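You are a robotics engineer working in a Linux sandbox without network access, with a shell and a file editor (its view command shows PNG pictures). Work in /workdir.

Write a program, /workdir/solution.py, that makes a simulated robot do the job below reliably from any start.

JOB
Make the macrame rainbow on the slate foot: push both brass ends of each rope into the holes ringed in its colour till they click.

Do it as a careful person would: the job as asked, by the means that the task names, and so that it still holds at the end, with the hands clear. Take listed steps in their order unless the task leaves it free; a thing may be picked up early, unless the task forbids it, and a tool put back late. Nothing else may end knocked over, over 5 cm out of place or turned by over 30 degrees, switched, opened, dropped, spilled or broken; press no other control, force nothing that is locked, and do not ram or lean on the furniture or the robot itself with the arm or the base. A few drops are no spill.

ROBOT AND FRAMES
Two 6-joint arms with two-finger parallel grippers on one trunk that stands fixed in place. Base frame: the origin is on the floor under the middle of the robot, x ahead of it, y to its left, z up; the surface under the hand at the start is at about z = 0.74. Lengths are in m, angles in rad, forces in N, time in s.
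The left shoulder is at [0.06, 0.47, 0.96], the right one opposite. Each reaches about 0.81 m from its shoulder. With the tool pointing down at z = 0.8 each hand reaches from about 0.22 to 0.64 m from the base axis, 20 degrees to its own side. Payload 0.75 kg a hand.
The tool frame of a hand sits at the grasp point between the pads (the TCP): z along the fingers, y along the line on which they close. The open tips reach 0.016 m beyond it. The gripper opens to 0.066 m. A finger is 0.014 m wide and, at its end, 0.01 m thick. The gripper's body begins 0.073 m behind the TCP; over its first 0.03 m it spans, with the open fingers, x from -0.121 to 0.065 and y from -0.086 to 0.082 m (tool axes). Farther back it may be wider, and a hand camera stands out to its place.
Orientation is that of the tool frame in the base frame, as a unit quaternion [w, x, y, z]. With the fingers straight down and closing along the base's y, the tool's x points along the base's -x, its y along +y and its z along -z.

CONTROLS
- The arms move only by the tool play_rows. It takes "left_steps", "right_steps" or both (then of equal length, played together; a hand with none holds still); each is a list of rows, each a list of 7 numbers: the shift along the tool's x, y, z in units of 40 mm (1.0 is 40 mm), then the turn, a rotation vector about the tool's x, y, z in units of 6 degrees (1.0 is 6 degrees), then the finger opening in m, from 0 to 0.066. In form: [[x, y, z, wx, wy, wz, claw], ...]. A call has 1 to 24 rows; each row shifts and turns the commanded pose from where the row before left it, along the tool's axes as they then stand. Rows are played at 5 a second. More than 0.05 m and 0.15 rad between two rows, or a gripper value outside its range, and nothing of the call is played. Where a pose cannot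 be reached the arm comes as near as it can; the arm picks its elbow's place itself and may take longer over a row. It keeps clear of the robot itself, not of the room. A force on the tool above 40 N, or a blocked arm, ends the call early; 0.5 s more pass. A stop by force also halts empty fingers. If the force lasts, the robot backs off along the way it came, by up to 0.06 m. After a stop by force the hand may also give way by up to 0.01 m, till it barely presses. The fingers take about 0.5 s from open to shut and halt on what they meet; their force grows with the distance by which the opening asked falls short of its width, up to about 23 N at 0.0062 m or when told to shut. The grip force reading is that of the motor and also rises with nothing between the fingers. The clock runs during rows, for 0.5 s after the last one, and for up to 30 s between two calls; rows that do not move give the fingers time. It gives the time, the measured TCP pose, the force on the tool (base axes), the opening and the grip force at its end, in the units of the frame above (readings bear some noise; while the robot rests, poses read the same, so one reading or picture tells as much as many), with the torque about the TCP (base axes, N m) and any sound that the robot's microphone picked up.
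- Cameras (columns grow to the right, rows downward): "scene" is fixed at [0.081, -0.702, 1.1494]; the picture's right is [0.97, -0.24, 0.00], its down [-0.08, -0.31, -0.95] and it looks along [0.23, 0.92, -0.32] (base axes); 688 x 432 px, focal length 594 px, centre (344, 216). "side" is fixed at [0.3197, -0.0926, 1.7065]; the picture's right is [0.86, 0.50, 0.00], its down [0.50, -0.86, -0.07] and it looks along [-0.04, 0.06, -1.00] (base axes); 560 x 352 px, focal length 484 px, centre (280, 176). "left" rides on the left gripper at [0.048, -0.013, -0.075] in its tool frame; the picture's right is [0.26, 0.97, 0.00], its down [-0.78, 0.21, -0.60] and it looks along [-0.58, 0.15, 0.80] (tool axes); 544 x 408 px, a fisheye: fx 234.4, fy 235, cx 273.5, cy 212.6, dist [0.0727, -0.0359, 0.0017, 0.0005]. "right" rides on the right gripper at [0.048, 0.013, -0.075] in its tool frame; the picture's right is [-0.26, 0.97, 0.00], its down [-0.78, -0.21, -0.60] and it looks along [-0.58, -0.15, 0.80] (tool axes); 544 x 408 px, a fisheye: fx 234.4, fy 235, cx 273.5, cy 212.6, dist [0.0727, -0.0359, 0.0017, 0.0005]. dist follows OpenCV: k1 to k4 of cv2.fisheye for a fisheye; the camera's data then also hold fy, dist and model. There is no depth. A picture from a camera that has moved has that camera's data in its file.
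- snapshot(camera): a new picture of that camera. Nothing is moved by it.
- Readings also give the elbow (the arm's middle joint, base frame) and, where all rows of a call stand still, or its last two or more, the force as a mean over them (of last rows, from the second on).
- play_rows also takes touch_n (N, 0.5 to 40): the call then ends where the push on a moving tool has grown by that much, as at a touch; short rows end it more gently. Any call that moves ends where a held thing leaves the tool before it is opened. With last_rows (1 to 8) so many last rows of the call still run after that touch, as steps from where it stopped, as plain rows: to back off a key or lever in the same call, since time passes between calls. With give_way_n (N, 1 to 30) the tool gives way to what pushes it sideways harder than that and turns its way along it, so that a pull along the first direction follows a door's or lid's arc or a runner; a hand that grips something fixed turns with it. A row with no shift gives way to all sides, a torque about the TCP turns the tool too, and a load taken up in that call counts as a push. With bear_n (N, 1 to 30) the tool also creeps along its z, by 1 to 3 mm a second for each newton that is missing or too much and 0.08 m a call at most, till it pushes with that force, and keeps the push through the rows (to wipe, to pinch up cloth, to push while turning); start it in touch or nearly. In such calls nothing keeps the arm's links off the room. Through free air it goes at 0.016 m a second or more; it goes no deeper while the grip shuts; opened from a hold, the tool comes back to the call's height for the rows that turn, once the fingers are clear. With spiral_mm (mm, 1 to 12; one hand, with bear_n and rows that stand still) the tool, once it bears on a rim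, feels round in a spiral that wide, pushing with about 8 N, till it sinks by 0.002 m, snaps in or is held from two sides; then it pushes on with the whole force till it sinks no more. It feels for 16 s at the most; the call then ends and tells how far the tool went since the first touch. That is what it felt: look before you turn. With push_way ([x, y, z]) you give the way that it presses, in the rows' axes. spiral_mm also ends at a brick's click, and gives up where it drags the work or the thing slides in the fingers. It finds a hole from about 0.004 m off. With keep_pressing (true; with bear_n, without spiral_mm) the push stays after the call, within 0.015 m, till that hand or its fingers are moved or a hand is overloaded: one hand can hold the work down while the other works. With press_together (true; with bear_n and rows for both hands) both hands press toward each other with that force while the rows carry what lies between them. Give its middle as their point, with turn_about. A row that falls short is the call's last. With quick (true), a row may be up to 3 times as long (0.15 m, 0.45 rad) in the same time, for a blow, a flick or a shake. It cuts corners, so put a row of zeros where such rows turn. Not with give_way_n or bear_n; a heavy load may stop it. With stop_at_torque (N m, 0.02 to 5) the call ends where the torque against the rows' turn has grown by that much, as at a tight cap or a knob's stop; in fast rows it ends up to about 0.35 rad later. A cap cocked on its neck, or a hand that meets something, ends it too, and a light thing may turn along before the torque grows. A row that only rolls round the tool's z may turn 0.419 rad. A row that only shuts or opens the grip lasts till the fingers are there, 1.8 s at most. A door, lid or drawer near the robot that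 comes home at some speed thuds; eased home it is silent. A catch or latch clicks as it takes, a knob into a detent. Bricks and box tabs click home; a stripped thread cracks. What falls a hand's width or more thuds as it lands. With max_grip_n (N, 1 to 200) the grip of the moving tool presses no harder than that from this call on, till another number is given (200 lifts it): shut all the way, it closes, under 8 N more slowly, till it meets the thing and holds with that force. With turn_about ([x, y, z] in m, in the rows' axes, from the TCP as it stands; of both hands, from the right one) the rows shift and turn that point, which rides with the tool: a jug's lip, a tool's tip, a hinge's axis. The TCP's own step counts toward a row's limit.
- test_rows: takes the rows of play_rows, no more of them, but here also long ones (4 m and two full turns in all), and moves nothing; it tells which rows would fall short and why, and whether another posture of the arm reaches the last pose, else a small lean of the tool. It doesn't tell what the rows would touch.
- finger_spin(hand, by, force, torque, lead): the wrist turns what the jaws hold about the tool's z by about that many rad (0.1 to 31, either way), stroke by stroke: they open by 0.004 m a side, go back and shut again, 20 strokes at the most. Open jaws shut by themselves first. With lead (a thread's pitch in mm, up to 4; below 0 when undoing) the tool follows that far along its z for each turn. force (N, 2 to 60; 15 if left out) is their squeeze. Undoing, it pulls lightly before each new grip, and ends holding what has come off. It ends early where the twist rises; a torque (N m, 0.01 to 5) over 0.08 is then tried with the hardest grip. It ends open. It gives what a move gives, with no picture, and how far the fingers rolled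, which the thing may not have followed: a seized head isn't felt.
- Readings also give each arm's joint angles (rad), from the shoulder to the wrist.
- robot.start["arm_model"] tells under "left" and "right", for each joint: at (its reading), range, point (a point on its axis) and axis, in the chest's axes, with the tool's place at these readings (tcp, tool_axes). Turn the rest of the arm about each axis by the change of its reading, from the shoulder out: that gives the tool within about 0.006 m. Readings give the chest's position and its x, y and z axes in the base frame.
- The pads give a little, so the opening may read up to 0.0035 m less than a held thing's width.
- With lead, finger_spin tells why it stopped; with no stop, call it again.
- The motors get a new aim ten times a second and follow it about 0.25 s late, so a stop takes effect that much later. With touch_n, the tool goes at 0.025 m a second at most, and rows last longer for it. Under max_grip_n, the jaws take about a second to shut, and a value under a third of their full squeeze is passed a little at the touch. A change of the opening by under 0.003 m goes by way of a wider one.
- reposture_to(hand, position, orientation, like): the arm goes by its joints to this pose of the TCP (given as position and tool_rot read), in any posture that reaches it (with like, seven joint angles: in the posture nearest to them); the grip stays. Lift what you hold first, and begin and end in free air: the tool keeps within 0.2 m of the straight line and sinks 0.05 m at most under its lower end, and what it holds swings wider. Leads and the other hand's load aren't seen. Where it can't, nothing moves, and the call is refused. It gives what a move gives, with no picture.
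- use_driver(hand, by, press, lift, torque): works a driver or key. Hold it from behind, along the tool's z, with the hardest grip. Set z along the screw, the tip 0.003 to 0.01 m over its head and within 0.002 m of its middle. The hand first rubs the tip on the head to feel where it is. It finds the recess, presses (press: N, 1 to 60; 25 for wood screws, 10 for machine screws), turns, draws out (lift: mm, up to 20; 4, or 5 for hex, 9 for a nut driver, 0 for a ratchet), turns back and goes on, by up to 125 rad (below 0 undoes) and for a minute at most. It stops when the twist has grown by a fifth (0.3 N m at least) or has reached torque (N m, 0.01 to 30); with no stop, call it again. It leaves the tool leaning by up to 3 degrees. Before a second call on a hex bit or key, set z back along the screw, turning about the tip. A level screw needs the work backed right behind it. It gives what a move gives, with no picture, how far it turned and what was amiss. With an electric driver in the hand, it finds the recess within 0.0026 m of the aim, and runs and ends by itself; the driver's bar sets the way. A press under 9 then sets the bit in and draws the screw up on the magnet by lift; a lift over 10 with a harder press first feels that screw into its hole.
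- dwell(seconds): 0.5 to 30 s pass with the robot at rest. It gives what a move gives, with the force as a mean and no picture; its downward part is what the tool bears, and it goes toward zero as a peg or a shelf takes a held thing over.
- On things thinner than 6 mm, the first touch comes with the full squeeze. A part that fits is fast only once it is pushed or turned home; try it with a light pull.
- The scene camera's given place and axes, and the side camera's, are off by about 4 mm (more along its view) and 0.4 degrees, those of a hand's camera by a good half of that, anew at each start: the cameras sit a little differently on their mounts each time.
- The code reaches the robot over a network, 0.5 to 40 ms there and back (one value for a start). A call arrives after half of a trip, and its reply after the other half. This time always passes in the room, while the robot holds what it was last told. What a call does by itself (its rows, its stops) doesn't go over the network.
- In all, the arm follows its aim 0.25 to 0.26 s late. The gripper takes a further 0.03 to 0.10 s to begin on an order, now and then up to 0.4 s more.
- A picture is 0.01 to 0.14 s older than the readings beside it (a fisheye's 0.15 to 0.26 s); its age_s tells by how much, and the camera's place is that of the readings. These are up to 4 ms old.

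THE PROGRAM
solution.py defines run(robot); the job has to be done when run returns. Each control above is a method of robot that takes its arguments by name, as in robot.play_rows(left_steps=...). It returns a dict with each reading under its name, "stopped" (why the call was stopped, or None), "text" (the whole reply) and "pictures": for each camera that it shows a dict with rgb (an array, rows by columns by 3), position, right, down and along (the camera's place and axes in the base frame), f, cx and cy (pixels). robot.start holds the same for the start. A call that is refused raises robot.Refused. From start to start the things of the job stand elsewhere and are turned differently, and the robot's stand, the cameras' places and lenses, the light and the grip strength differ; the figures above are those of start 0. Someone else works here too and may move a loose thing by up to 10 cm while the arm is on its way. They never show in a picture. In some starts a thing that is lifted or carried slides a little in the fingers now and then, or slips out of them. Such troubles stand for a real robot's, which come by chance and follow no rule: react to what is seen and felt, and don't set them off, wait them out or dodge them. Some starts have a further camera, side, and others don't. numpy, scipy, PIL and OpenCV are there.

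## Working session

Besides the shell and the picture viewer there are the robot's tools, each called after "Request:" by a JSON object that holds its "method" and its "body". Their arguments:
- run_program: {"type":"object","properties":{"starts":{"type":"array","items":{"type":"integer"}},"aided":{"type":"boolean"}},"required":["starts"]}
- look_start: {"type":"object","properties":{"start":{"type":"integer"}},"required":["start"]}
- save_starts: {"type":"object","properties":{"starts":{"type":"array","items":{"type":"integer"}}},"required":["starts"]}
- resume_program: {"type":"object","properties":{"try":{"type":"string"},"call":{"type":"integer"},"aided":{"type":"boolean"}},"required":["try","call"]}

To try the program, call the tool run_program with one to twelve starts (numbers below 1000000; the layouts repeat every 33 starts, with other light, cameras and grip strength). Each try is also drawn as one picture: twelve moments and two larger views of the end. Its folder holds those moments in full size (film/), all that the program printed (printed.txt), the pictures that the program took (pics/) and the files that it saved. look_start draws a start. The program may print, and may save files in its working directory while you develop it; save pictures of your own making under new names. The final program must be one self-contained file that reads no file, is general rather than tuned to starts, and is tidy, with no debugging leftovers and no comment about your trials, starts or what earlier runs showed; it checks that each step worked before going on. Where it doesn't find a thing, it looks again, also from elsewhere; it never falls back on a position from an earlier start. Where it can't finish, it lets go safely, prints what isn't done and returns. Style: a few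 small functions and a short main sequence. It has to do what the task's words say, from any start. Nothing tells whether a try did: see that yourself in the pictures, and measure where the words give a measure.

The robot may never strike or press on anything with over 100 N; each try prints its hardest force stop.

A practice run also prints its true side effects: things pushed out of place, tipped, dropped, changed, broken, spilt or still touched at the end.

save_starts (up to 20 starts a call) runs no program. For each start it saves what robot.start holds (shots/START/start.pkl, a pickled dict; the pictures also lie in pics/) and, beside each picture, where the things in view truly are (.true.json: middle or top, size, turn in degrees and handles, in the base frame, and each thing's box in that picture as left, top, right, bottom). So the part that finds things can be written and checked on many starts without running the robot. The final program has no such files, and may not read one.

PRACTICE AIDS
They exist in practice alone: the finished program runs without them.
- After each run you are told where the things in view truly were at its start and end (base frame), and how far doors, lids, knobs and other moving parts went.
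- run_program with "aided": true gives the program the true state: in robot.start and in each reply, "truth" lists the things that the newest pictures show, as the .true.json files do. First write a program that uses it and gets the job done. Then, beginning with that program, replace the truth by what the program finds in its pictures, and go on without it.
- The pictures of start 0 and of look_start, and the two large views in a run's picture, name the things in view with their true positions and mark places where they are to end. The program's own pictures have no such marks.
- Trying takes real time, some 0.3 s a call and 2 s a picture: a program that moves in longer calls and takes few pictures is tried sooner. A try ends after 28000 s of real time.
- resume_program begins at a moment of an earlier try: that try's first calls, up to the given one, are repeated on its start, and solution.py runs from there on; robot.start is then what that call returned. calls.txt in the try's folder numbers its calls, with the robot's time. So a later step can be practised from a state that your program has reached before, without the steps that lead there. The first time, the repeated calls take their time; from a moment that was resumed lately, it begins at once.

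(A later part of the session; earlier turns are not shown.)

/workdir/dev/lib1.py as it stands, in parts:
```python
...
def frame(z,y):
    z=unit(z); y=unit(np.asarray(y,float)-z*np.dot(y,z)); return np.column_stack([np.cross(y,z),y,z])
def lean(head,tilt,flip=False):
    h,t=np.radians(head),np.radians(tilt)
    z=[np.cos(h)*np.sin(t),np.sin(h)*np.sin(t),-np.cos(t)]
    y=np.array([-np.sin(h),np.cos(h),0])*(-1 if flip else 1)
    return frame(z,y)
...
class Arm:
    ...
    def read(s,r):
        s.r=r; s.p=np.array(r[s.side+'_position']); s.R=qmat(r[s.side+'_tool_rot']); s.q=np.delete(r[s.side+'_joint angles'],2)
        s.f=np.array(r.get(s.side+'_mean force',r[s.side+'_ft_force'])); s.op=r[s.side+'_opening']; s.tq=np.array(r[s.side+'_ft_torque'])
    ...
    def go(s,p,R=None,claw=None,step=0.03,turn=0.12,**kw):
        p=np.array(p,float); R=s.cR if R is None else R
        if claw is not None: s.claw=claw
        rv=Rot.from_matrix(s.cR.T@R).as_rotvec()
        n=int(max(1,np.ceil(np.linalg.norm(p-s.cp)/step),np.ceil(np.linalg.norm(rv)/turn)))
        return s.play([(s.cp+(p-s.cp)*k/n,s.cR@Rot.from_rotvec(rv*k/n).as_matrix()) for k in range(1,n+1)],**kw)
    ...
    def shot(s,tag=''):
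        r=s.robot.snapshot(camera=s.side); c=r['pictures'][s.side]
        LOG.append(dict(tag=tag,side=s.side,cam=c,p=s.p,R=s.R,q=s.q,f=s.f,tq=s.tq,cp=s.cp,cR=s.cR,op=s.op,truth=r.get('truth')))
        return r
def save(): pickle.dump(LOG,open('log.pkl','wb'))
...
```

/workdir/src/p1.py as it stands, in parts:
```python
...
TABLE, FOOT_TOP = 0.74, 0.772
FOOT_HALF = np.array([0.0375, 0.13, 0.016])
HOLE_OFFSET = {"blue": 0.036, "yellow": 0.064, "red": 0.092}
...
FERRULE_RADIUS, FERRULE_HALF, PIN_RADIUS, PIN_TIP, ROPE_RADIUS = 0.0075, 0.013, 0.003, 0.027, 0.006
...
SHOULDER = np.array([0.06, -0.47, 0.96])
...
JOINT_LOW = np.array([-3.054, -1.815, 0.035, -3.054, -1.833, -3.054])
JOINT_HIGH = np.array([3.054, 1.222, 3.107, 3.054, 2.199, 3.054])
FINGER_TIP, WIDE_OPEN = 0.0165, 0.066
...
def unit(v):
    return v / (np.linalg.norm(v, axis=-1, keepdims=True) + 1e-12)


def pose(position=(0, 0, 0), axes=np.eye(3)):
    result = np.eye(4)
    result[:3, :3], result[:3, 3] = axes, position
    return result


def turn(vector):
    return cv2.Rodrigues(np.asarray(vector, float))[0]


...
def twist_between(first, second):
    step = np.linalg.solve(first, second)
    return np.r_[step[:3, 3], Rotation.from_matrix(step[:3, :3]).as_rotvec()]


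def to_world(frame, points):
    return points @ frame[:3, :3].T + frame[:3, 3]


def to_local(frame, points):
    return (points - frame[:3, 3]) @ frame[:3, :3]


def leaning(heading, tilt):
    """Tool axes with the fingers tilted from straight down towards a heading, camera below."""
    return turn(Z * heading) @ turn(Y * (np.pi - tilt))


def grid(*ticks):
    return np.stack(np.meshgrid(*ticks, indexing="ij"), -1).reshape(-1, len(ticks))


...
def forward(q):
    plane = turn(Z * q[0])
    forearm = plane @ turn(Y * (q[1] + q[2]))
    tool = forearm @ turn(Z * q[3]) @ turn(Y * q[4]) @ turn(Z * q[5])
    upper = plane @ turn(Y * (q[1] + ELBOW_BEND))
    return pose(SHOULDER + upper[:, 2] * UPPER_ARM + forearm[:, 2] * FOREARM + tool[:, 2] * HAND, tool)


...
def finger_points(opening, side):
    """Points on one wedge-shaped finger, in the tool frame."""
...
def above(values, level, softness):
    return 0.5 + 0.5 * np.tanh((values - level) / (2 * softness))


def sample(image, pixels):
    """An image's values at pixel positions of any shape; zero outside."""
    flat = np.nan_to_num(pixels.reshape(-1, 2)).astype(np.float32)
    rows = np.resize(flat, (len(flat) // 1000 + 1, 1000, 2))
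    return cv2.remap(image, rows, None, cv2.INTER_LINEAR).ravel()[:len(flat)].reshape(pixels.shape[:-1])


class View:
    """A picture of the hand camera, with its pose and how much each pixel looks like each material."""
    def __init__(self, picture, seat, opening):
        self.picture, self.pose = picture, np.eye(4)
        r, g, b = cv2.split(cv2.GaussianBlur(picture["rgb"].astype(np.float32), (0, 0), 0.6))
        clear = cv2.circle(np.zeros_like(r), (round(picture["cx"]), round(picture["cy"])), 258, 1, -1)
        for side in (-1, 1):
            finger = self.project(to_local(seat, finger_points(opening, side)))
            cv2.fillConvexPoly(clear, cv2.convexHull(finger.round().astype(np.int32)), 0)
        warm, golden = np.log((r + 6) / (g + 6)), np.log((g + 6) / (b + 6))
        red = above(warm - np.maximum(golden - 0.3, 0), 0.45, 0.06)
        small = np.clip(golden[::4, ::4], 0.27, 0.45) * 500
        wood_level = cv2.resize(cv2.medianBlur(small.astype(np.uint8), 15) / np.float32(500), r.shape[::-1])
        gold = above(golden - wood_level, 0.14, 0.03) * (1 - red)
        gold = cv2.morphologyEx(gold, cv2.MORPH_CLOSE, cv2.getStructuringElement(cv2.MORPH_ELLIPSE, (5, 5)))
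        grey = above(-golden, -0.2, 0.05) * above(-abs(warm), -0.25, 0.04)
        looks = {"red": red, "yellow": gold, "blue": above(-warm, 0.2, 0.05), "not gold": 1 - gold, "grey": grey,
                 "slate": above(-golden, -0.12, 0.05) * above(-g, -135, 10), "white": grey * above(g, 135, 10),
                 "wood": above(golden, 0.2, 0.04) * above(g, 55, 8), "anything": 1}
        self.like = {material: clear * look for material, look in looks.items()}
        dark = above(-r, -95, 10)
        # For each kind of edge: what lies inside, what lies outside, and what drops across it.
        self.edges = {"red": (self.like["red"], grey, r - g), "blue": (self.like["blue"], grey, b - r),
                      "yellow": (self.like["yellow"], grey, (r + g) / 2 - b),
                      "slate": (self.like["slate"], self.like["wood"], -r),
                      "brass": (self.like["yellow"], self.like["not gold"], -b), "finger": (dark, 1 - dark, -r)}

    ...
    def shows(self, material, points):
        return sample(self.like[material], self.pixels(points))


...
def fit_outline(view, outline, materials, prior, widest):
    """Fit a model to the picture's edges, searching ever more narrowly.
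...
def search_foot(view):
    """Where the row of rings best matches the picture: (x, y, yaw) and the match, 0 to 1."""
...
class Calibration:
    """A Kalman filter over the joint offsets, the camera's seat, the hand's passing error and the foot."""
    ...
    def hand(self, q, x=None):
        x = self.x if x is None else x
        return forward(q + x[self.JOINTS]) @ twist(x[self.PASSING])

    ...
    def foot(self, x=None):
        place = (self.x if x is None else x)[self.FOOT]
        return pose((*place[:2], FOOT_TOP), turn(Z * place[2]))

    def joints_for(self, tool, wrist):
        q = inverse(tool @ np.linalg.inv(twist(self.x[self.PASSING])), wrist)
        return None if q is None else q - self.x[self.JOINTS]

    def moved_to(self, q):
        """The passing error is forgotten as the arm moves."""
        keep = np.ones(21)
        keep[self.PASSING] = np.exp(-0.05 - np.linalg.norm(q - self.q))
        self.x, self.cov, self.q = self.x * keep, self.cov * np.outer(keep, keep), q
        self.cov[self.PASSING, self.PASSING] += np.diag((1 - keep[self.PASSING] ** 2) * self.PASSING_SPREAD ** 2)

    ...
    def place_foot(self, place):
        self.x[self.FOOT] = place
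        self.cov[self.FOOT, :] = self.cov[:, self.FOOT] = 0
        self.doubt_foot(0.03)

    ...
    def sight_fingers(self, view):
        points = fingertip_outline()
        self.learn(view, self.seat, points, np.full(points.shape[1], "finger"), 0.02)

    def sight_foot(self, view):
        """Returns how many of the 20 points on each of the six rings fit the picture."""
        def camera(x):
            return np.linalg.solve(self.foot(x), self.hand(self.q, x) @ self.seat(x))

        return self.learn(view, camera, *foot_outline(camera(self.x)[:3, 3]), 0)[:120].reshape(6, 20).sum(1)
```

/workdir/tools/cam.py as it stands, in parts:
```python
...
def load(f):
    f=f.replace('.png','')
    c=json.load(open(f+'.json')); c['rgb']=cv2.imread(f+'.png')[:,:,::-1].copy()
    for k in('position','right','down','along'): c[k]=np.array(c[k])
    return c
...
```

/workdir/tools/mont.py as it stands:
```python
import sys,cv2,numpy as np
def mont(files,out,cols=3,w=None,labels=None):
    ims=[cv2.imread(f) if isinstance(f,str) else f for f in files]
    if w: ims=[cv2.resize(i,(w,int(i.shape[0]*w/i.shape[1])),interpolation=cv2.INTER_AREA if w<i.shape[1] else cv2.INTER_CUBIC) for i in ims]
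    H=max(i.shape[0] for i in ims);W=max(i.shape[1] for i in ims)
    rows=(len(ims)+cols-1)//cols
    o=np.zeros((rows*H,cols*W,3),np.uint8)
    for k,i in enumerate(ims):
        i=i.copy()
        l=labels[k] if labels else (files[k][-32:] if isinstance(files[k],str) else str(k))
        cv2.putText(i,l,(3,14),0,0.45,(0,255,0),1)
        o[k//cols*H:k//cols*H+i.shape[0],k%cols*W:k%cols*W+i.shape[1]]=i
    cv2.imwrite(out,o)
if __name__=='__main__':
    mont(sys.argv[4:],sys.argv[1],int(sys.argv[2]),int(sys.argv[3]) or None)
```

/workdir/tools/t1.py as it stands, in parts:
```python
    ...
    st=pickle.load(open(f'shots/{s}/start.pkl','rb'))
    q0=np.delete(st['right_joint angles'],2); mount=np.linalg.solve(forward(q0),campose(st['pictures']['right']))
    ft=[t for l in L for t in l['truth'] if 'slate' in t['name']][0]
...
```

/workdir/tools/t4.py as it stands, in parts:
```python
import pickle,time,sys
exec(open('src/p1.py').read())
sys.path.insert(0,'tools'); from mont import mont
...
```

View /workdir/view/a.png

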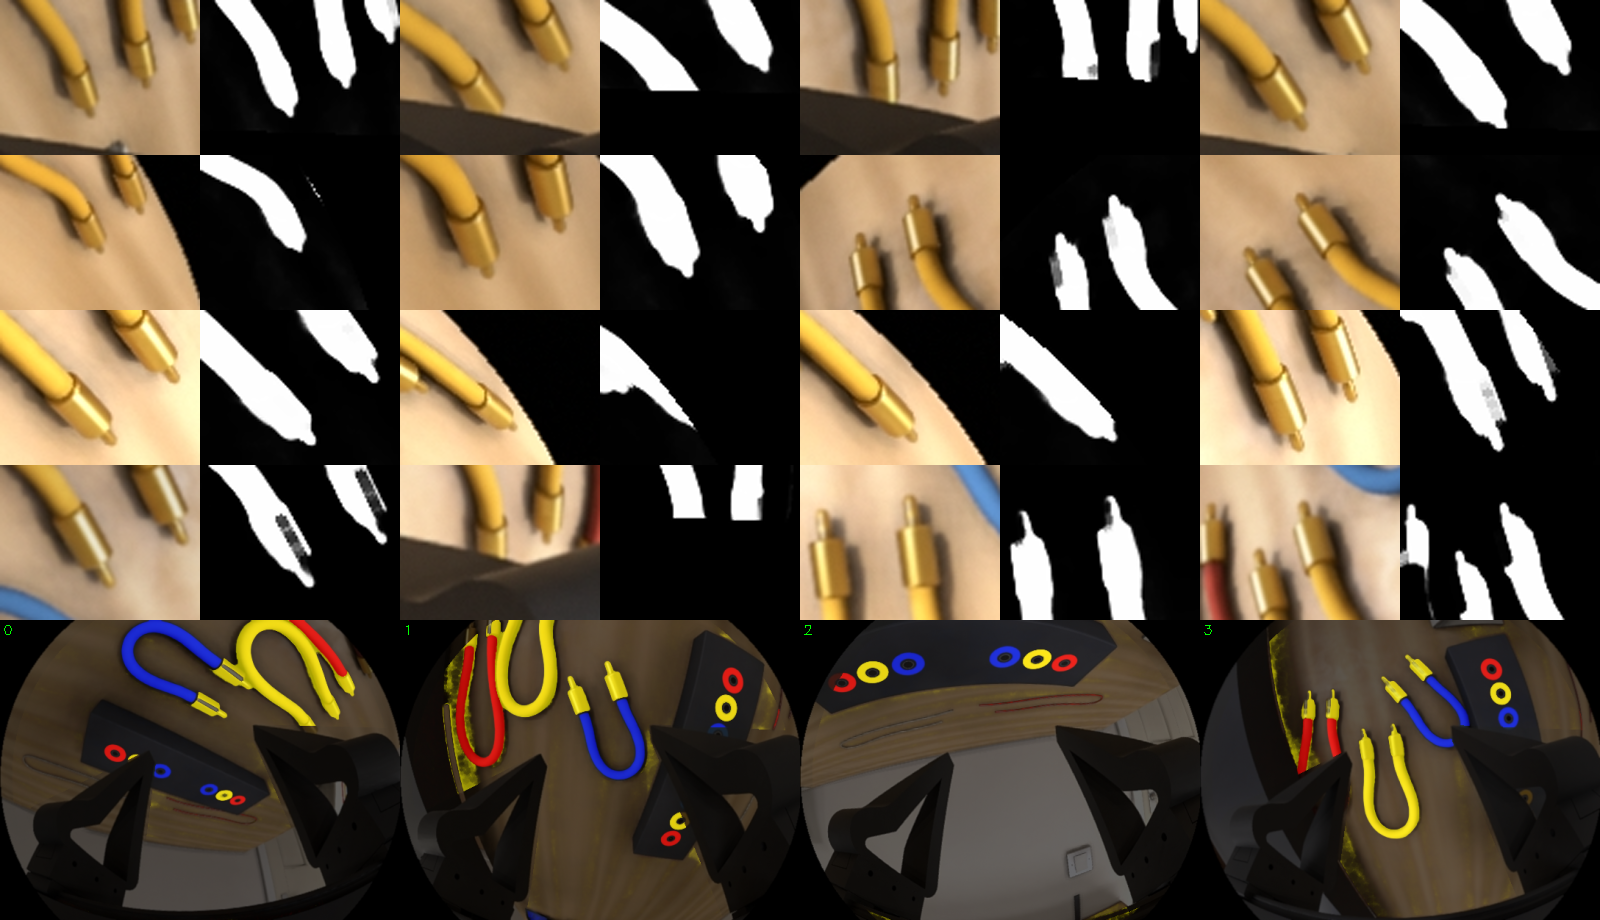

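```bash
cd /workdir; cat > dev/e5.py <<'E'
def run(robot):
    A=Arm(robot,'right'); L=Arm(robot,'left')
    L.go([0.30,0.42,1.08],lean(0,0))
    def test(pts,R):
        rows=[]; cp,cR=A.cp,A.cR
        for p in pts:
            p=np.array(p); rows.append([float(x) for x in (*(cR.T@(p-cp)/0.04),*(Rot.from_matrix(cR.T@R).as_rotvec()/np.radians(6)),0.03)]); cp,cR=p,R
        r=robot.test_rows(right_steps=rows); return r
    A.go([0.32,-0.15,0.95],lean(0,0))
    R=lean(180,28,True)
    for z in (0.76,0.78,0.80,0.82,0.84,0.87,0.9):
        r=test([[0.3,-0.2,z]]+[[0.3-0.01*k,-0.2,z] for k in range(1,22)],R); print(z,r['text'][:260])
    print(r.keys())
    for y in (-0.4,-0.3,-0.1,0.0):
        r=test([[0.3,y,0.8]]+[[0.3-0.01*k,y,0.8] for k in range(1,22)],R); print('y',y,r['text'][:200])
    r=test([[0.3,-0.1,0.76]]+[[0.3-0.01*k,-0.1,0.76] for k in range(1,22)],lean(0,0)); print('vert',r['text'][:200])
    r=test([[0.3,-0.1,0.76]]+[[0.3-0.01*k,-0.1,0.76] for k in range(1,22)],lean(90,28,True)); print('B',r['text'][:200])
    A.go([0.36,-0.2,0.86],lean(180,45,True),turn=0.1); A.shot(); save()
E
cat dev/lib1.py dev/e5.py > solution.py
```

```text
(no output)
```

Request:
{"method": "run_program", "body": {"starts": [1], "aided": true}}

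```text
start 1: the program ran to its end; ended at 7 s after 17 calls; force stops 0; side effects: none; picture: runs/015_start1/film.png
truly, at the start (base frame, m): blue rope middle [0.316, -0.084, 0.747]; blue rope brass end middle [0.315, -0.022, 0.748], turned -149.0 degrees; blue rope brass end middle [0.355, -0.033, 0.748], turned 162.0 degrees; yellow rope middle [0.3, -0.176, 0.75]; yellow rope brass end middle [0.274, -0.08, 0.748], turned 176.0 degrees; yellow rope brass end middle [0.384, -0.127, 0.75], turned 119.0 degrees; red rope middle [0.173, -0.249, 0.746]; red rope brass end middle [0.193, -0.146, 0.748], turned -103.0 degrees; red rope brass end middle [0.23, -0.16, 0.748], turned 158.0 degrees; rainbow picture card middle [0.468, 0.118, 0.803], turned -110.0 degrees; slate rainbow foot middle [0.448, -0.142, 0.756], turned -95.0 degrees; maroon cord middle [0.616, -0.002, 0.741]; white cord middle [0.616, -0.288, 0.741]
truly, at the end (base frame, m): blue rope middle [0.316, -0.084, 0.747]; blue rope brass end middle [0.315, -0.022, 0.748], turned -149.0 degrees; blue rope brass end middle [0.355, -0.033, 0.748], turned 162.0 degrees; yellow rope middle [0.3, -0.176, 0.75]; yellow rope brass end middle [0.274, -0.08, 0.748], turned 176.0 degrees; yellow rope brass end middle [0.384, -0.127, 0.75], turned 119.0 degrees; red rope middle [0.173, -0.249, 0.746]; red rope brass end middle [0.193, -0.146, 0.748], turned -103.0 degrees; red rope brass end middle [0.23, -0.16, 0.748], turned 158.0 degrees; slate rainbow foot middle [0.448, -0.142, 0.756], turned -95.0 degrees; white cord middle [0.616, -0.288, 0.741]; maroon cord middle [0.616, -0.002, 0.741]; rainbow picture card middle [0.468, 0.118, 0.803], turned -110.0 degrees
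.5  0.2] op 0.0658 {}
0.76 right hand would fall short: row 14, 15, 16, 17, 18, 19, 20, 21, 22 (row 14: the arm would meet the robot's body; short by 0.008 m and 0.0 rad; no clear posture reaches the last pose from here)
0.78 right hand would fall short: row 13, 14, 15, 16, 17, 18, 19, 20, 21, 22 (row 13: the arm would meet the robot's body; short by 0.007 m and 0.0 rad; no clear posture reaches the last pose from here)
0.8 right hand would fall short: row 13, 14, 15, 16, 17, 18, 19, 20, 21, 22 (row 13: the arm would meet the robot's body; short by 0.008 m and 0.0 rad; no clear posture reaches the last pose from here)
0.82 right hand would fall short: row 13, 14, 15, 16, 17, 18, 19, 20, 21, 22 (row 13: the arm would meet the robot's body; short by 0.008 m and 0.0 rad; no clear posture reaches the last pose from here)
0.84 right hand would fall short: row 13, 14, 15, 16, 17, 18, 19, 20, 21, 22 (row 13: the arm would meet the robot's body; short by 0.008 m and 0.0 rad; no clear posture reaches the last pose from here)
0.87 every row is in reach
0.9 every row is in reach
dict_keys(['stopped', 'text', 'every row is in reach', 'truth', 'pictures'])
y -0.4 right hand would fall short: row 13, 14, 15, 16, 17, 18, 19, 20, 21, 22 (row 13: the arm would meet the robot's body; short by 0.007 m and 0.0 rad; no clear posture reaches the last pose from here)
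y -0.3 right hand would fall short: row 13, 14, 15, 16, 17, 18, 19, 20, 21, 22 (row 13: the arm would meet the robot's body; short by 0.008 m and 0.0 rad; no clear posture reaches the last pose from here)
y -0.1 right hand would fall short: row 13, 14, 15, 16, 17, 18, 19, 20, 21, 22 (row 13: the arm would meet the robot's body; short by 0.007 m and 0.0 rad; no clear posture reaches the last pose from here)
y 0.0 right hand would fall short: row 13, 14, 15, 16, 17, 18, 19, 20, 21, 22 (row 13: the arm would meet the robot's body; short by 0.008 m and 0.0 rad; no clear posture reaches the last pose from here)
vert right hand would fall short: row 9, 10, 11, 12, 13, 14, 15, 16, 17, 18, 19, 20, 21, 22 (row 9: the arm would meet the robot's body; short by 0.009 m and 0.0 rad; no clear posture reaches the last pose
B right hand would fall short: row 6, 7, 8, 9, 10, 11, 12, 13, 14, 15, 16, 17, 18, 19, 20, 21, 22 (row 6: the arm would meet the robot's body; short by 0.007 m and 0.0 rad; no clear posture reaches the 
right t 7.3 p [ 0.3593 -0.1999  0.8619] err [-0.7  0.1  1.9] [-0.4 -0.3 -0.1] f [-8.4 -5.4  0.6] op 0.0658 {}
```

```bash
cd /workdir; python3 - <<'E'
s=open('src/p1.py').read()
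a=s.index("        small = np.clip(golden"); b=s.index("        grey = above")
s=s[:a]+'''        wood_level = np.median(golden[(clear > 0) & (golden > 0.18) & (golden < 0.5)])
        self.goldness = cv2.morphologyEx(np.clip(golden, wood_level, 0.9) * (1 - red) + wood_level * red,
                                         cv2.MORPH_CLOSE, np.ones((3, 3)))
        gold = above(self.goldness, wood_level + 0.2, 0.04)
'''+s[b:]
open('src/p1.py','w').write(s)
E
cat > src/p2.py <<'E'


# ---------------------------------------------------------------- the plugs

class Plug:
    def __init__(self, centre, axis, colour=None, score=0):
        self.centre, self.axis, self.colour, self.score = centre, unit(axis), colour, score

    def seen_from(self, frame):
        return Plug(to_local(frame, self.centre), self.axis @ frame[:3, :3], self.colour, self.score)

    def carried_by(self, frame):
        return self.seen_from(np.linalg.inv(frame))

    def tip(self):
        return self.centre + PIN_TIP * self.axis


# Test points on a plug's silhouette, in mm: along the axis, sideways, bulge of an end face seen
# obliquely, roundness of the tip, the outward normal (along, sideways) and a weight.
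SILHOUETTE = np.array([(t, s * w, bulge, 0, n, s * (1 - n), weight) for s in (-1, 1) for t, w, bulge, n, weight in (
    (-10, 7.5, 0, 0, 1), (0, 7.5, 0, 0, 1), (10, 7.5, 0, 0, 1), (13, 5.8, 4.8, 1, 1.5), (19, 3, 0, 0, 1),
    (23, 3, 0, 0, 1))] + [(24, 0, 0, 3, 1, 0, 2)])


def match_plugs(view, centres, axes, margin):
    """For guessed plugs: how well their outline fits, which rope follows, and how much this view counts."""
    ray = unit(centres - view.pose[:3, 3])
    cosine = np.sum(axes * ray, 1)[:, None]
    sine, along = np.sqrt(1 - cosine ** 2), unit(axes - cosine * ray)
    origin = view.pixels(centres)
    steps = np.stack([view.pixels(centres + 0.01 * way) - view.pixels(centres - 0.01 * way)
                      for way in (along, np.cross(ray, along))], 1) / 20

    def pixels(t, w):
        return origin[:, None] + np.stack(np.broadcast_arrays(t, w), -1) @ steps

    t, w, bulge, tip, normal_t, normal_w, weight = SILHOUETTE.T
    t = t * sine + bulge * abs(cosine) + tip
    inner, outer = (pixels(t + m * normal_t, w + m * normal_w) for m in (-margin, margin))
    shown = sample(view.like["anything"], outer) * ((abs(w) > 4) | (t > 13 * sine + 6.5 * abs(cosine) + 1))
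    edges = np.tanh((sample(view.goldness, inner) - sample(view.goldness, outer)) / 0.15)
    outline = np.sum(edges * shown * weight, 1) / (shown @ weight + 1e-3)
    body = sample(view.like["yellow"], pixels(np.array([-9, -9, 0, 0, 9, 9]) * sine, np.tile([-4, 4], 3))).mean(1)
    behind = pixels(-13 * sine - 7.5 * abs(cosine) - np.array([1, 1, 4, 4]) - margin, np.tile([-2.5, 2.5], 2))
    ropes = np.stack([sample(view.like[colour], behind).mean(1) for colour in HOLE_OFFSET], 1)
    nearness = 0.2 / np.linalg.norm(centres - view.pose[:3, 3], axis=1)
    return outline * (0.4 + 0.6 * body), ropes, nearness * sine[:, 0] * (shown @ weight / weight.sum()) ** 2


def score_plugs(views, centres, axes, margin):
    """The views' joint vote on guessed plugs, and each guess's colour."""
    matches = [match_plugs(view, centres, axes, margin) for view in views]
    total = sum(count for _, _, count in matches) + 0.15
    ropes = sum(rope * count[:, None] for _, rope, count in matches) / total[:, None]
    score = 0.75 * sum(fit * count for fit, _, count in matches) / total + 0.25 * ropes.max(1)
    lowest = centres[:, 2] - np.maximum(FERRULE_RADIUS * np.hypot(*axes.T[:2]) + FERRULE_HALF * abs(axes[:, 2]),
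                                        -PIN_TIP * axes[:, 2])
    lying = np.exp(-((lowest - TABLE) / 0.003) ** 2 - (axes[:, 2] / 0.1) ** 2)
    return score + 0.04 * lying - 30 * np.maximum(TABLE - 0.001 - lowest, 0), ropes.argmax(1)


def refine_plug(views, plug, spread=0.003):
    """Improve a guess by drawing ever tighter clouds of guesses round the best ones."""
    random = np.random.default_rng(0)
    cloud = np.r_[plug.centre, plug.axis] + random.normal(size=(400, 6)) * np.repeat([spread, 0.15], 3)
    for margin in (2.5, 2.5, 2, 2, 1.5, 1.5, 1.5, 1.5):
        cloud[:, 3:] = unit(cloud[:, 3:])
        best = cloud[np.argsort(-score_plugs(views, cloud[:, :3], cloud[:, 3:], margin)[0])[:40]]
        cloud = random.multivariate_normal(best.mean(0), 1.5 * np.cov(best.T), 400)
    centre, axis = best[:, :3].mean(0), unit(best[:, 3:].mean(0))
    scores, colours = score_plugs(views, centre[None], axis[None], 1.5)
    return Plug(centre, axis, list(HOLE_OFFSET)[colours[0]], scores[0])


def find_plugs(views, least=0.5):
    """The plugs with a bare pin that these views show, the surest first."""
    cells = grid(np.arange(0.12, 0.68, 0.004), np.arange(-0.55, 0.25, 0.004), TABLE + np.arange(0.0075, 0.13, 0.006))
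    golden = seen = 0
    for view in views:
        pixels = view.pixels(cells)
        golden = golden + sample(cv2.blur(view.like["yellow"], (5, 5)), pixels)
        seen = seen + sample(view.like["anything"], pixels)
    cells = cells[(golden > 1.3) & (golden > 0.6 * seen)]
    number = np.arange(200)
    rise, angle = (number + 0.5) / 140 - 1, number * np.pi * (3 - np.sqrt(5))
    ways = np.c_[np.sqrt(1 - rise ** 2) * np.cos(angle), np.sqrt(1 - rise ** 2) * np.sin(angle), rise]
    hint = np.zeros((len(cells), len(ways)))
    for view in views:
        body, pin, beyond = (view.shows("yellow", cells[:, None] + t * ways) for t in (-0.01, 0.019, 0.034))
        hint += body * pin * (1 - beyond)
    cell, way = np.unravel_index(np.argsort(-hint, axis=None)[:30000], hint.shape)
    centres, axes = cells[cell], ways[way]
    scores = score_plugs(views, centres, axes, 3)[0]
    plugs = []
    while len(scores) and scores.max() > 0.6 * least and len(plugs) < 16:
        best = scores.argmax()
        plugs.append(refine_plug(views, Plug(centres[best], axes[best])))
        scores[(np.linalg.norm(centres - centres[best], axis=1) < 0.014) & (axes @ axes[best] > 0.5)] = 0
    found = []
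    for plug in sorted(plugs, key=lambda p: -p.score):
        if plug.score > least and all(np.linalg.norm(plug.centre - p.centre) > 0.014 for p in found):
            found.append(plug)
    return found


def plug_outline(plug):
    """The outline of a plug given in the camera's frame, seen from about its side."""
    side = unit(np.cross(plug.axis, plug.centre))
    near = np.cross(plug.axis, side)
    front, back = (plug.centre + t * plug.axis for t in (FERRULE_HALF, -FERRULE_HALF))
    ball = plug.tip() - PIN_RADIUS * plug.axis
    arcs = [(front, 0.007, np.sign(plug.axis @ front) * near, -plug.axis, (-64, -52, -40, 40, 52, 64)),
            (back, ROPE_RADIUS if plug.axis @ back > 0 else 0.007, near, plug.axis, range(-50, 51, 20)),
            (ball, PIN_RADIUS, unit(np.cross(ball, side)), -plug.axis, range(-60, 61, 20))]
    rows = []
    for middle, radius, bulge, inward, angles in arcs:
        for a in np.radians(angles):
            rows.append([middle + radius * (np.cos(a) * bulge + np.sin(a) * side),
                         np.cos(a) * side - np.sin(a) * bulge, inward])
    for radius, places in ((FERRULE_RADIUS, np.linspace(-0.011, 0.011, 10)), (PIN_RADIUS, np.linspace(0.016, 0.024, 5))):
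        rows += [[plug.centre + t * plug.axis + s * radius * side, plug.axis, -s * side] for t in places for s in (-1, 1)]
    points, along, inward = np.swapaxes(rows, 0, 1)
    return np.array([points, points + 1e-4 * along, points + 1e-3 * inward])


def measure_held(view, seat, guess, spread):
    """The plug between the fingers, in the tool frame; its score is the share of its outline that fits."""
    def moved(x):
        return Plug(guess.centre + x[:3], turn((x[3], x[4], 0)) @ guess.axis, guess.colour)

    materials = np.full(plug_outline(guess).shape[1], "brass")
    prior = np.diag(np.array([spread, 0.0007, spread, 0.04, 35 * spread]) ** 2)
    x, cov, fits = fit_outline(view, lambda x: plug_outline(moved(x).seen_from(seat)), materials, prior, 4000 * spread)
    plug = moved(x)
    plug.score, plug.fits, plug.cov = fits.mean(), fits, cov
    return plug
E
cat > tools/t5.py <<'E'
import pickle,time,sys
exec(open('src/p1.py').read()+open('src/p2.py').read())
np.set_printoptions(precision=3,suppress=True,linewidth=200)
O=pickle.load(open('dev/views.pkl','rb'))
for s,L in O.items():
    T={}
    for l in L:
        for t in l[5]:
            if 'brass' in t['name'] or 'slate' in t['name']: T[(t['name'],tuple(t['centre']))]=t
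    ft=[t for t in T.values() if 'slate' in t['name']][0]; Ft=pose(np.array(ft['centre'])+[0,0,0.016],turn(Z*np.radians(ft['yaw']+90)))
    V=[]
    for cam,P,seat,op,F,tr in L[3:]:
        v=View(cam,seat,op); v.pose=Ft@np.linalg.solve(F,P); V.append(v)
    C=np.array([t['centre'] for t in T.values() if 'brass' in t['name']])
    V.sort(key=lambda v:-v.shows('anything',C).sum())
    t0=time.time(); F=find_plugs(V[:3],0.4); print(s,'time',time.time()-t0,[v.pose[:3,3].round(2) for v in V[:3]],[v.shows('anything',C) for v in V[:3]])
    for p in F:
        k=np.linalg.norm(C-p.centre-0.007*p.axis,axis=1).argmin()
        print('  ',p.colour,'%.2f'%p.score,p.centre,p.axis,k,((p.centre+0.007*p.axis-C[k])*1000).round(1))
E
python3 tools/t5.py
```

```text
2 time 4.663152694702148 [array([ 0.43, -0.03,  0.94]), array([ 0.41, -0.03,  0.92]), array([ 0.4 , -0.03,  0.94])] [array([1., 1., 1., 1., 1., 1.], dtype=float32), array([1., 1., 1., 1., 1., 1.], dtype=float32), array([1., 1., 1., 1., 1., 1.], dtype=float32)]
   blue 0.93 [ 0.421 -0.103  0.748] [ 0.09   0.996 -0.014] 1 [ 0.3 -0.2 -0.1]
   yellow 0.80 [0.374 0.    0.748] [0.182 0.983 0.   ] 3 [ -1.3 -22.7  -0.4]
   yellow 0.76 [ 0.371 -0.081  0.748] [ 0.417  0.909 -0.009] 0 [-8.4 19.4 -0.2]
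   yellow 0.74 [ 0.332 -0.001  0.748] [-0.078 -0.997 -0.023] 2 [ -6.4 -43.8  -0.5]
   yellow 0.73 [0.341 0.014 0.76 ] [ 0.112  0.964 -0.24 ] 2 [  4.1 -15.7   9.8]
   yellow 0.73 [ 0.383 -0.096  0.762] [-0.004 -0.714 -0.701] 0 [ 1.  -6.5  9.5]
   yellow 0.73 [ 0.374 -0.065  0.747] [ 0.258  0.966 -0.007] 0 [-5.9 35.5 -0.6]
   yellow 0.73 [0.378 0.009 0.762] [ 0.166  0.979 -0.122] 3 [  2.6 -14.3  13.5]
   red 0.67 [0.272 0.015 0.763] [-0.003  0.989 -0.149] 4 [10.2 -5.6 13.9]
5 time 4.104471206665039 [array([ 0.42, -0.16,  0.98]), array([ 0.39, -0.2 ,  0.99]), array([ 0.37, -0.12,  0.98])] [array([1., 1., 1., 1., 1., 1.], dtype=float32), array([1., 1., 1., 1., 1., 1.], dtype=float32), array([1., 1., 1., 1., 1., 1.], dtype=float32)]
   yellow 0.80 [ 0.259 -0.065  0.748] [ 0.048 -0.999  0.001] 5 [ 21.2 -86.   -0.3]
   yellow 0.79 [0.313 0.025 0.748] [0.2   0.979 0.032] 3 [-1.5 -2.3  0.2]
   yellow 0.78 [ 0.26  -0.027  0.748] [-0.4   -0.916 -0.011] 5 [ 19.2 -47.   -0.1]
   yellow 0.77 [0.27  0.01  0.748] [0.292 0.956 0.01 ] 2 [ -4.5 -25.2   0.1]
   yellow 0.75 [0.312 0.006 0.748] [-0.186 -0.983 -0.005] 3 [ -5.1 -34.7  -0.4]
   yellow 0.74 [ 0.312 -0.008  0.748] [-0.116  0.993  0.006] 3 [ -5.3 -35.1  -0.3]
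   yellow 0.74 [ 0.259 -0.051  0.749] [-0.186 -0.98  -0.073] 5 [ 19.3 -71.8   0.8]
   red 0.71 [0.196 0.004 0.748] [-0.066  0.998  0.016] 4 [-3.2  2.4  0.5]
7 time 4.887393236160278 [array([ 0.43, -0.19,  1.01]), array([ 0.39, -0.13,  0.92]), array([ 0.44, -0.09,  0.95])] [array([1., 1., 1., 1., 1., 1.], dtype=float32), array([1., 1., 1., 1., 1., 1.], dtype=float32), array([1., 1., 1., 1., 1., 1.], dtype=float32)]
   yellow 0.91 [ 0.376 -0.02   0.748] [0.012 1.    0.013] 3 [-1.1 -0.9  0.2]
   blue 0.85 [ 0.43  -0.09   0.748] [-0.021  1.    -0.015] 1 [-0.8 -0.2  0.1]
   yellow 0.83 [ 0.378 -0.044  0.748] [ 0.077  0.997 -0.004] 3 [  1.2 -24.9   0.1]
   yellow 0.82 [ 0.337 -0.043  0.748] [0.176 0.984 0.013] 2 [  1.6 -23.3   0.2]
   yellow 0.81 [ 0.328 -0.126  0.748] [ 0.093 -0.996  0.009] 0 [-62.5 -48.    0.1]
   yellow 0.72 [ 0.387 -0.08   0.755] [ 0.379 -0.903 -0.202] 0 [-0.9 -1.   5.8]
13 time 3.799315929412842 [array([ 0.35, -0.03,  0.98]), array([ 0.46, -0.19,  0.92]), array([ 0.44, -0.05,  0.92])] [array([1., 1., 1., 1., 1., 1.], dtype=float32), array([1., 1., 1., 1., 1., 1.], dtype=float32), array([1., 1., 1., 1., 1., 1.], dtype=float32)]
   yellow 0.79 [ 0.282 -0.03   0.747] [ 0.257  0.966 -0.001] 2 [ -0.5 -11.7  -0.9]
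   yellow 0.79 [ 0.322 -0.036  0.747] [ 0.213  0.977 -0.003] 3 [  0.  -12.3  -1.1]
   yellow 0.69 [ 0.267 -0.076  0.747] [-0.478 -0.879  0.003] 2 [-20.  -69.7  -1.2]
   yellow 0.69 [ 0.26  -0.1    0.747] [-0.239 -0.971  0.008] 2 [-25.6 -94.8  -0.9]
   yellow 0.68 [ 0.322 -0.12   0.747] [ 0.314  0.949 -0.006] 3 [  0.7 -95.9  -1.4]
   red 0.65 [0.253 0.045 0.747] [0.281 0.96  0.001] 5 [ 1.1 -2.2 -1.4]
   yellow 0.65 [ 0.323 -0.087  0.747] [ 0.159 -0.987  0.012] 3 [  1.5 -77.2  -0.7]
   yellow 0.55 [ 0.329 -0.086  0.795] [-0.046 -0.972  0.229] 3 [  5.7 -75.7  49. ]
```

```bash
cd /workdir; cat > src/p3.py <<'E'


# ---------------------------------------------------------------- keeping clear

def box_points(low, high):
    return grid(*(np.linspace(a, b, int((b - a) / 0.016) + 2) for a, b in zip(low, high)))


# The gripper's rail, camera, bracket and wrist motor, in the tool frame.
HAND_BODY = np.vstack([box_points(*box) for box in (
    ((-0.038, -0.08, -0.108), (0.028, 0.08, -0.073)), ((0.042, 0.002, -0.1), (0.065, 0.024, -0.08)),
    ((-0.121, -0.025, -0.135), (-0.06, 0.025, -0.09)), ((-0.04, -0.04, -0.23), (0.04, 0.04, -0.13)))])
PLATFORM, PLATFORM_HALF = np.array([-0.1, 0, 0.807]), np.array([0.275, 0.8, 0.043])


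def box_distance(points, half):
    beyond = abs(points) - half
    return np.linalg.norm(np.maximum(beyond, 0), axis=1) + np.minimum(beyond.max(1), 0)


def hand_points(opening):
    return np.vstack([finger_points(opening, -1), finger_points(opening, 1), HAND_BODY])


def find_card(views):
    """Places over the table that look white in two views and like the table in none."""
    cells = grid(np.arange(0.25, 0.66, 0.006), np.arange(-0.45, 0.4, 0.006), TABLE + np.arange(0.01, 0.14, 0.01))
    white = sum(view.shows("white", cells) > 0.5 for view in views)
    table = sum(view.shows("wood", cells) + view.shows("slate", cells) > 0.7 for view in views)
    return cells[(white >= 2) & (table == 0)]


class Room:
    """What the hand has to keep clear of: table, platform, foot, card and the plugs already seated."""

    def __init__(self, calibration):
        self.calibration, self.card = calibration, cKDTree(np.zeros((1, 3)))
        self.seated = {colour: set() for colour in HOLE_OFFSET}

    def hole(self, colour, side):
        return to_world(self.calibration.foot(), side * HOLE_OFFSET[colour] * Y)

    def gaps(self, points):
        """Distances of points from the table, and from everything else."""
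        on_foot = to_local(self.calibration.foot(), points)
        gaps = [box_distance(on_foot + FOOT_HALF[2] * Z, FOOT_HALF), box_distance(points - PLATFORM, PLATFORM_HALF),
                self.card.query(points, distance_upper_bound=0.03)[0] - 0.003]
        for colour, sides in self.seated.items():
            for side in sides:
                x, y, z = (on_foot - side * HOLE_OFFSET[colour] * Y).T
                gaps.append(np.hypot(np.hypot(x, y), np.maximum(z - 0.035, 0)) - FERRULE_RADIUS)
        return points[:, 2] - TABLE, np.min(gaps, 0)

    def clearance(self, tools, opening):
        points = hand_points(opening)
        return min(np.min(self.gaps(to_world(tool, points))) for tool in tools)


# ---------------------------------------------------------------- the arm

class Trouble(Exception):
    """A step did not work; the hand lets go and the plug is tried afresh."""


def quaternion(tool):
    return np.roll(Rotation.from_matrix(tool[:3, :3]).as_quat(), 1).tolist()


def shifted(tool, shift):
    return pose(tool[:3, 3] + shift, tool[:3, :3])


def rows_between(start, end, opening, step=0.02):
    """Rows for play_rows that lead straight from one commanded pose to another."""
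    shift, rotation = np.split(twist_between(start, end), 2)
    count = int(max(np.linalg.norm(shift) / step, np.linalg.norm(rotation) / 0.1)) + 1
    return [[*(shift @ turn(rotation * k / count) / count / 0.04), *(np.degrees(rotation) / count / 6), opening]
            for k in range(count)]


def park_left_hand(robot):
    w, *xyz = robot.start["left_tool_rot"]
    start = pose(robot.start["left_position"], Rotation.from_quat([*xyz, w]).as_matrix())
    rows = rows_between(start, pose((0.3, 0.45, 1.1), start[:3, :3]), WIDE_OPEN, 0.035)
    robot.play_rows(left_steps=np.array(rows).tolist())


class Arm:
    """The right arm. Poses are true ones; commands and readings pass through the calibration."""
    FRICTION = np.array([3.3, 10, 7, 4, 3, 6]) / 1000

    def __init__(self, robot):
        self.robot, self.opening, self.heard = robot, WIDE_OPEN, ""
        self.read(robot.start)
        picture = robot.start["pictures"]["right"]
        axes = Rotation.from_matrix(np.column_stack([picture[way] for way in ("right", "down", "along")]))
        self.calibration = Calibration(np.linalg.solve(forward(self.q), pose(picture["position"], axes.as_matrix())))
        self.room = Room(self.calibration)
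        self.command = self.q
        # How far each joint trails its command, by the way it last moved.
        self.lag = {1: self.FRICTION.copy(), -1: -self.FRICTION}

    def read(self, reply):
        self.q = np.delete(reply["right_joint angles"], 2)
        self.width, self.force = reply["right_opening"], np.array(reply["right_ft_force"])
        self.heard += str(reply.get("heard") or "")
        if reply.get("stopped"):
            self.relax()
            raise Trouble("the arm was stopped: " + reply["stopped"])

    @property
    def tool(self):
        return self.calibration.hand(self.q)

    @property
    def wrist(self):
        return 1 if self.q[4] > 0 else -1

    def joints(self, tool):
        q = self.calibration.joints_for(tool, self.wrist)
        if q is None:
            raise Trouble("out of reach")
        return q

    def look(self):
        picture = self.robot.snapshot(camera="right")["pictures"]["right"]
        view = View(picture, self.calibration.seat(), max(self.width, 0))
        self.calibration.moved_to(self.q)
        view.pose = self.tool @ self.calibration.seat()
        if self.width > WIDE_OPEN - 0.001 and not self.calibration.seat_known():
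            self.calibration.sight_fingers(view)
        view.rings = self.calibration.sight_foot(view) if self.calibration.foot_known() else np.zeros(6)
        return view

    def play(self, stops=(), still=1, step=0.02, **options):
        """Lead the command straight through these joint angles, then rest."""
        rows = []
        for q in stops:
            rows += rows_between(forward(self.command), forward(q), self.opening, step)
            self.command = q
        rows += [[0, 0, 0, 0, 0, 0, self.opening]] * still
        for first in range(0, len(rows), 24):
            reply = self.robot.play_rows(right_steps=np.array(rows[first:first + 24], float).tolist(), **options)
            self.read(reply)
            if "out of reach" in reply["text"]:
                self.relax()

    def set_joints(self, q):
        tool = forward(q)
        self.command = q
        self.read(self.robot.reposture_to(hand="right", position=tool[:3, 3].tolist(), orientation=quaternion(tool),
                                          like=np.insert(q, 2, 0).tolist()))

    def relax(self):
        """Put the command where the arm is, which takes all load off the hand."""
        self.set_joints(self.q)

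    def grip(self, opening):
        self.opening = opening
        self.play(still=3)

    def glide(self, tool, step=0.02):
        q = self.joints(tool)
        self.play([q + np.where(q > self.q, self.lag[1], self.lag[-1])], step=step)

    def settle(self, tool, way, tolerance=0.001, tries=3):
        """Arrive at a pose with every joint already moving as it will to go on along `way`.

        Each joint then trails its command by a known amount, which is learnt here.
        """
        q = self.joints(tool)
        onward = q >= self.joints(shifted(tool, -0.003 * way))
        for _ in range(tries):
            command = q + np.where(onward, self.lag[1], self.lag[-1])
            self.play([command - np.where(onward, 1, -1) * (2.4 * self.FRICTION + 0.002)])
            self.play([command], step=0.006)
            self.lag[1][onward], self.lag[-1][~onward] = (self.command - self.q)[onward], (self.command - self.q)[~onward]
            if np.linalg.norm(self.tool[:3, 3] - tool[:3, 3]) < tolerance:
                return

    def swing(self, tool, wrist):
        """Go to a pose by the joints: directly if the way is clear, else up, over and down."""
        goal = self.calibration.joints_for(tool, wrist)
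        if goal is None:
            raise Trouble("out of reach")
        for height in (0, 0.95, 1.0, 1.05):
            stops = [self.q, self.raised(self.tool, self.wrist, height), self.raised(tool, wrist, height), goal]
            if all(q is not None for q in stops) and self.path_is_clear(stops):
                for before, q in zip(stops, stops[1:]):
                    if np.abs(q - before).max() > 0.02 or q is goal:
                        self.set_joints(q)
                return self.play()
        raise Trouble("no clear way for the hand")

    def raised(self, tool, wrist, height):
        """Joints for this pose lifted to a height, drawn towards the shoulder as far as reach needs."""
        lift, inward = max(height - tool[2, 3], 0) * Z, unit((SHOULDER - tool[:3, 3]) * (1, 1, 0))
        options = (self.calibration.joints_for(shifted(tool, lift + d * inward), wrist) for d in np.arange(0, 0.2, 0.02))
        return next((q for q in options if q is not None), None)

    def path_is_clear(self, stops):
        for first, second in zip(stops, stops[1:]):
            shares = np.linspace(0, 1, int(np.abs(second - first).max() / 0.08) + 3)
            gaps = np.array([self.room.clearance([self.calibration.hand(first + s * (second - first))], self.width)
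                             for s in shares])
            if gaps.min() < min(gaps[0], gaps[-1], 0.027) - 0.002:
                return False
        return True

    def choose_wrist(self, tools):
        """The wrist's bend that reaches all these poses well and lies nearest, or None."""
        options = []
        for wrist in (1, -1):
            path = [self.calibration.joints_for(tool, wrist) for tool in tools]
            if all(q is not None and abs(q[4]) > 0.25 and np.all((q > JOINT_LOW + 0.08) & (q < JOINT_HIGH - 0.08))
                   for q in path) and np.ptp(path, axis=0).max() < 1.2:
                options.append((np.abs(path[0] - self.q).max(), wrist))
        return min(options)[1] if options else None

    def view_of(self, target, heading, tilt, distance):
        """Look at a place with the fingers pointing at it; None if the hand cannot get there."""
        axes = leaning(np.radians(heading), np.radians(tilt))
        tool = pose(target - distance * axes[:, 2], axes)
        wrist = self.choose_wrist([tool])
        if wrist is None or self.room.clearance([tool], self.opening) < 0.02:
            return None
        self.swing(tool, wrist)
        return self.look()
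E
python3 - <<'E'
s=open('src/p1.py').read()
s=s.replace('''    def moved_to(self, q):''','''    def seat_known(self):
        return np.trace(self.cov[6:9, 6:9]) < 0.0012 ** 2

    def foot_known(self):
        return self.cov[18, 18] < 0.5

    def moved_to(self, q):''')
open('src/p1.py','w').write(s)
E
cat > dev/dbg.py <<'E'


# ======== debugging (never in the final program)
import pickle,time,traceback
np.set_printoptions(precision=4,suppress=True,linewidth=200)
LOG=[]; TR={}
class Spy:
    def __init__(s,robot): s.r=robot; s.start=robot.start; s.Refused=robot.Refused; s.t=0; s.n=0; s.truth=robot.start.get('truth')
    def __getattr__(s,k):
        f=getattr(s.r,k)
        def g(**kw):
            r=f(**kw); s.n+=1; s.t=r.get('time_s',s.t)
            if k=='snapshot': s.truth=r.get('truth')
            ex={a:b for a,b in r.items() if b and not a.startswith(('left','right_','chest','right j','text','head','time','truth','pict'))}
            if ex: print('   [%d %.1f %s]'%(s.n,s.t,k),str(ex)[:200])
            return r
        return g
_look=Arm.look
def look(s):
    v=_look(s); c=s.calibration
    v.truth=s.robot.truth; v.index=len(LOG)
    LOG.append(dict(cam=v.picture,pose=v.pose,seat=c.seat(),op=s.width,foot=c.foot(),truth=s.robot.truth,q=s.q,tool=s.tool,rings=v.rings,call=s.robot.n,t=s.robot.t))
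    return v
Arm.look=look
_run=run
def run(robot):
    try: _run(Spy(robot))
    except Exception: traceback.print_exc(file=__import__('sys').stdout)
    finally: pickle.dump(LOG,open('log.pkl','wb'))
E
cat > dev/e6.py <<'E'
def run(robot):
    park_left_hand(robot)
    arm=Arm(robot); arm.look()
    v=arm.view_of(np.array([0.47,-0.12,TABLE]),0,8,0.24)
    place,m=search_foot(v); arm.calibration.place_foot(place); print('foot',place,m,arm.calibration.sight_foot(v))
    LOG[-1].update(pose=v.pose,foot=arm.calibration.foot())
    for t,h,ti,d in (((0.46,0.06),30,25,0.24),((0.38,0.0),0,0,0.2),((0.27,0.0),0,-10,0.2),((0.27,-0.2),0,-10,0.2),((0.38,-0.2),0,0,0.2),((0.33,-0.08),-90,-25,0.2),((0.25,-0.15),0,-30,0.2)):
        v=arm.view_of(np.array([*t,TABLE]),h,ti,d); print(t,v and v.rings,robot.t,arm.wrist)
E
cat src/p1.py src/p2.py src/p3.py dev/e6.py dev/dbg.py > solution.py
```

```text
(no output)
```

Request:
{"method": "run_program", "body": {"starts": [0], "aided": true}}

```text
start 0: the program ran to its end; ended at 26 s after 34 calls; force stops 0; side effects: none; picture: runs/016_start0/film.png
truly, at the start (base frame, m): blue rope middle [0.357, -0.038, 0.747]; blue rope brass end middle [0.352, 0.025, 0.748], turned -15.0 degrees; blue rope brass end middle [0.391, 0.016, 0.748], turned 168.0 degrees; yellow rope middle [0.242, -0.026, 0.757]; yellow rope brass end middle [0.26, 0.057, 0.748], turned -114.0 degrees; yellow rope brass end middle [0.305, 0.031, 0.748], turned 157.0 degrees; red rope middle [0.247, -0.117, 0.753]; red rope brass end middle [0.198, -0.015, 0.748], turned -154.0 degrees; red rope brass end middle [0.264, -0.019, 0.748], turned 178.0 degrees; rainbow picture card middle [0.504, 0.179, 0.803], turned -79.0 degrees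; slate rainbow foot middle [0.508, -0.08, 0.756], turned -107.0 degrees; maroon cord middle [0.616, 0.048, 0.741]; white cord middle [0.616, -0.238, 0.741]
truly, at the end (base frame, m): blue rope middle [0.357, -0.038, 0.747]; blue rope brass end middle [0.352, 0.025, 0.748], turned -15.0 degrees; blue rope brass end middle [0.391, 0.016, 0.748], turned 168.0 degrees; yellow rope middle [0.242, -0.026, 0.757]; yellow rope brass end middle [0.26, 0.057, 0.748], turned -114.0 degrees; yellow rope brass end middle [0.305, 0.031, 0.748], turned 157.0 degrees; red rope middle [0.247, -0.117, 0.753]; red rope brass end middle [0.198, -0.015, 0.748], turned -154.0 degrees; red rope brass end middle [0.264, -0.019, 0.748], turned 178.0 degrees; slate rainbow foot middle [0.508, -0.08, 0.756], turned -107.0 degrees; white cord middle [0.616, -0.238, 0.741]; maroon cord middle [0.616, 0.048, 0.741]; rainbow picture card middle [0.504, 0.179, 0.803], turned -79.0 degrees
foot [ 0.511  -0.071  -0.2094] 0.4614176 [20 13 19 10 19 10]
(0.46, 0.06) [20 20 19 18 18 18] 8.1 1
(0.38, 0.0) [20 20  4 19  0 19] 11.2 1
(0.27, 0.0) [20 20 18 18 17 18] 13.8 1
(0.27, -0.2) [20  0 18  0 18  0] 17.2 1
(0.38, -0.2) [ 0  0 16  0 19  0] 19.7 1
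(0.33, -0.08) [20 20 19 11  7  0] 22.9 1
(0.25, -0.15) [20  0 19  0 19  0] 26.2 1
```

```bash
cd /workdir; python3 tools/mont.py view/a.png 3 544 runs/016_start0/pics/*right.png
```

```text
(no output)
```

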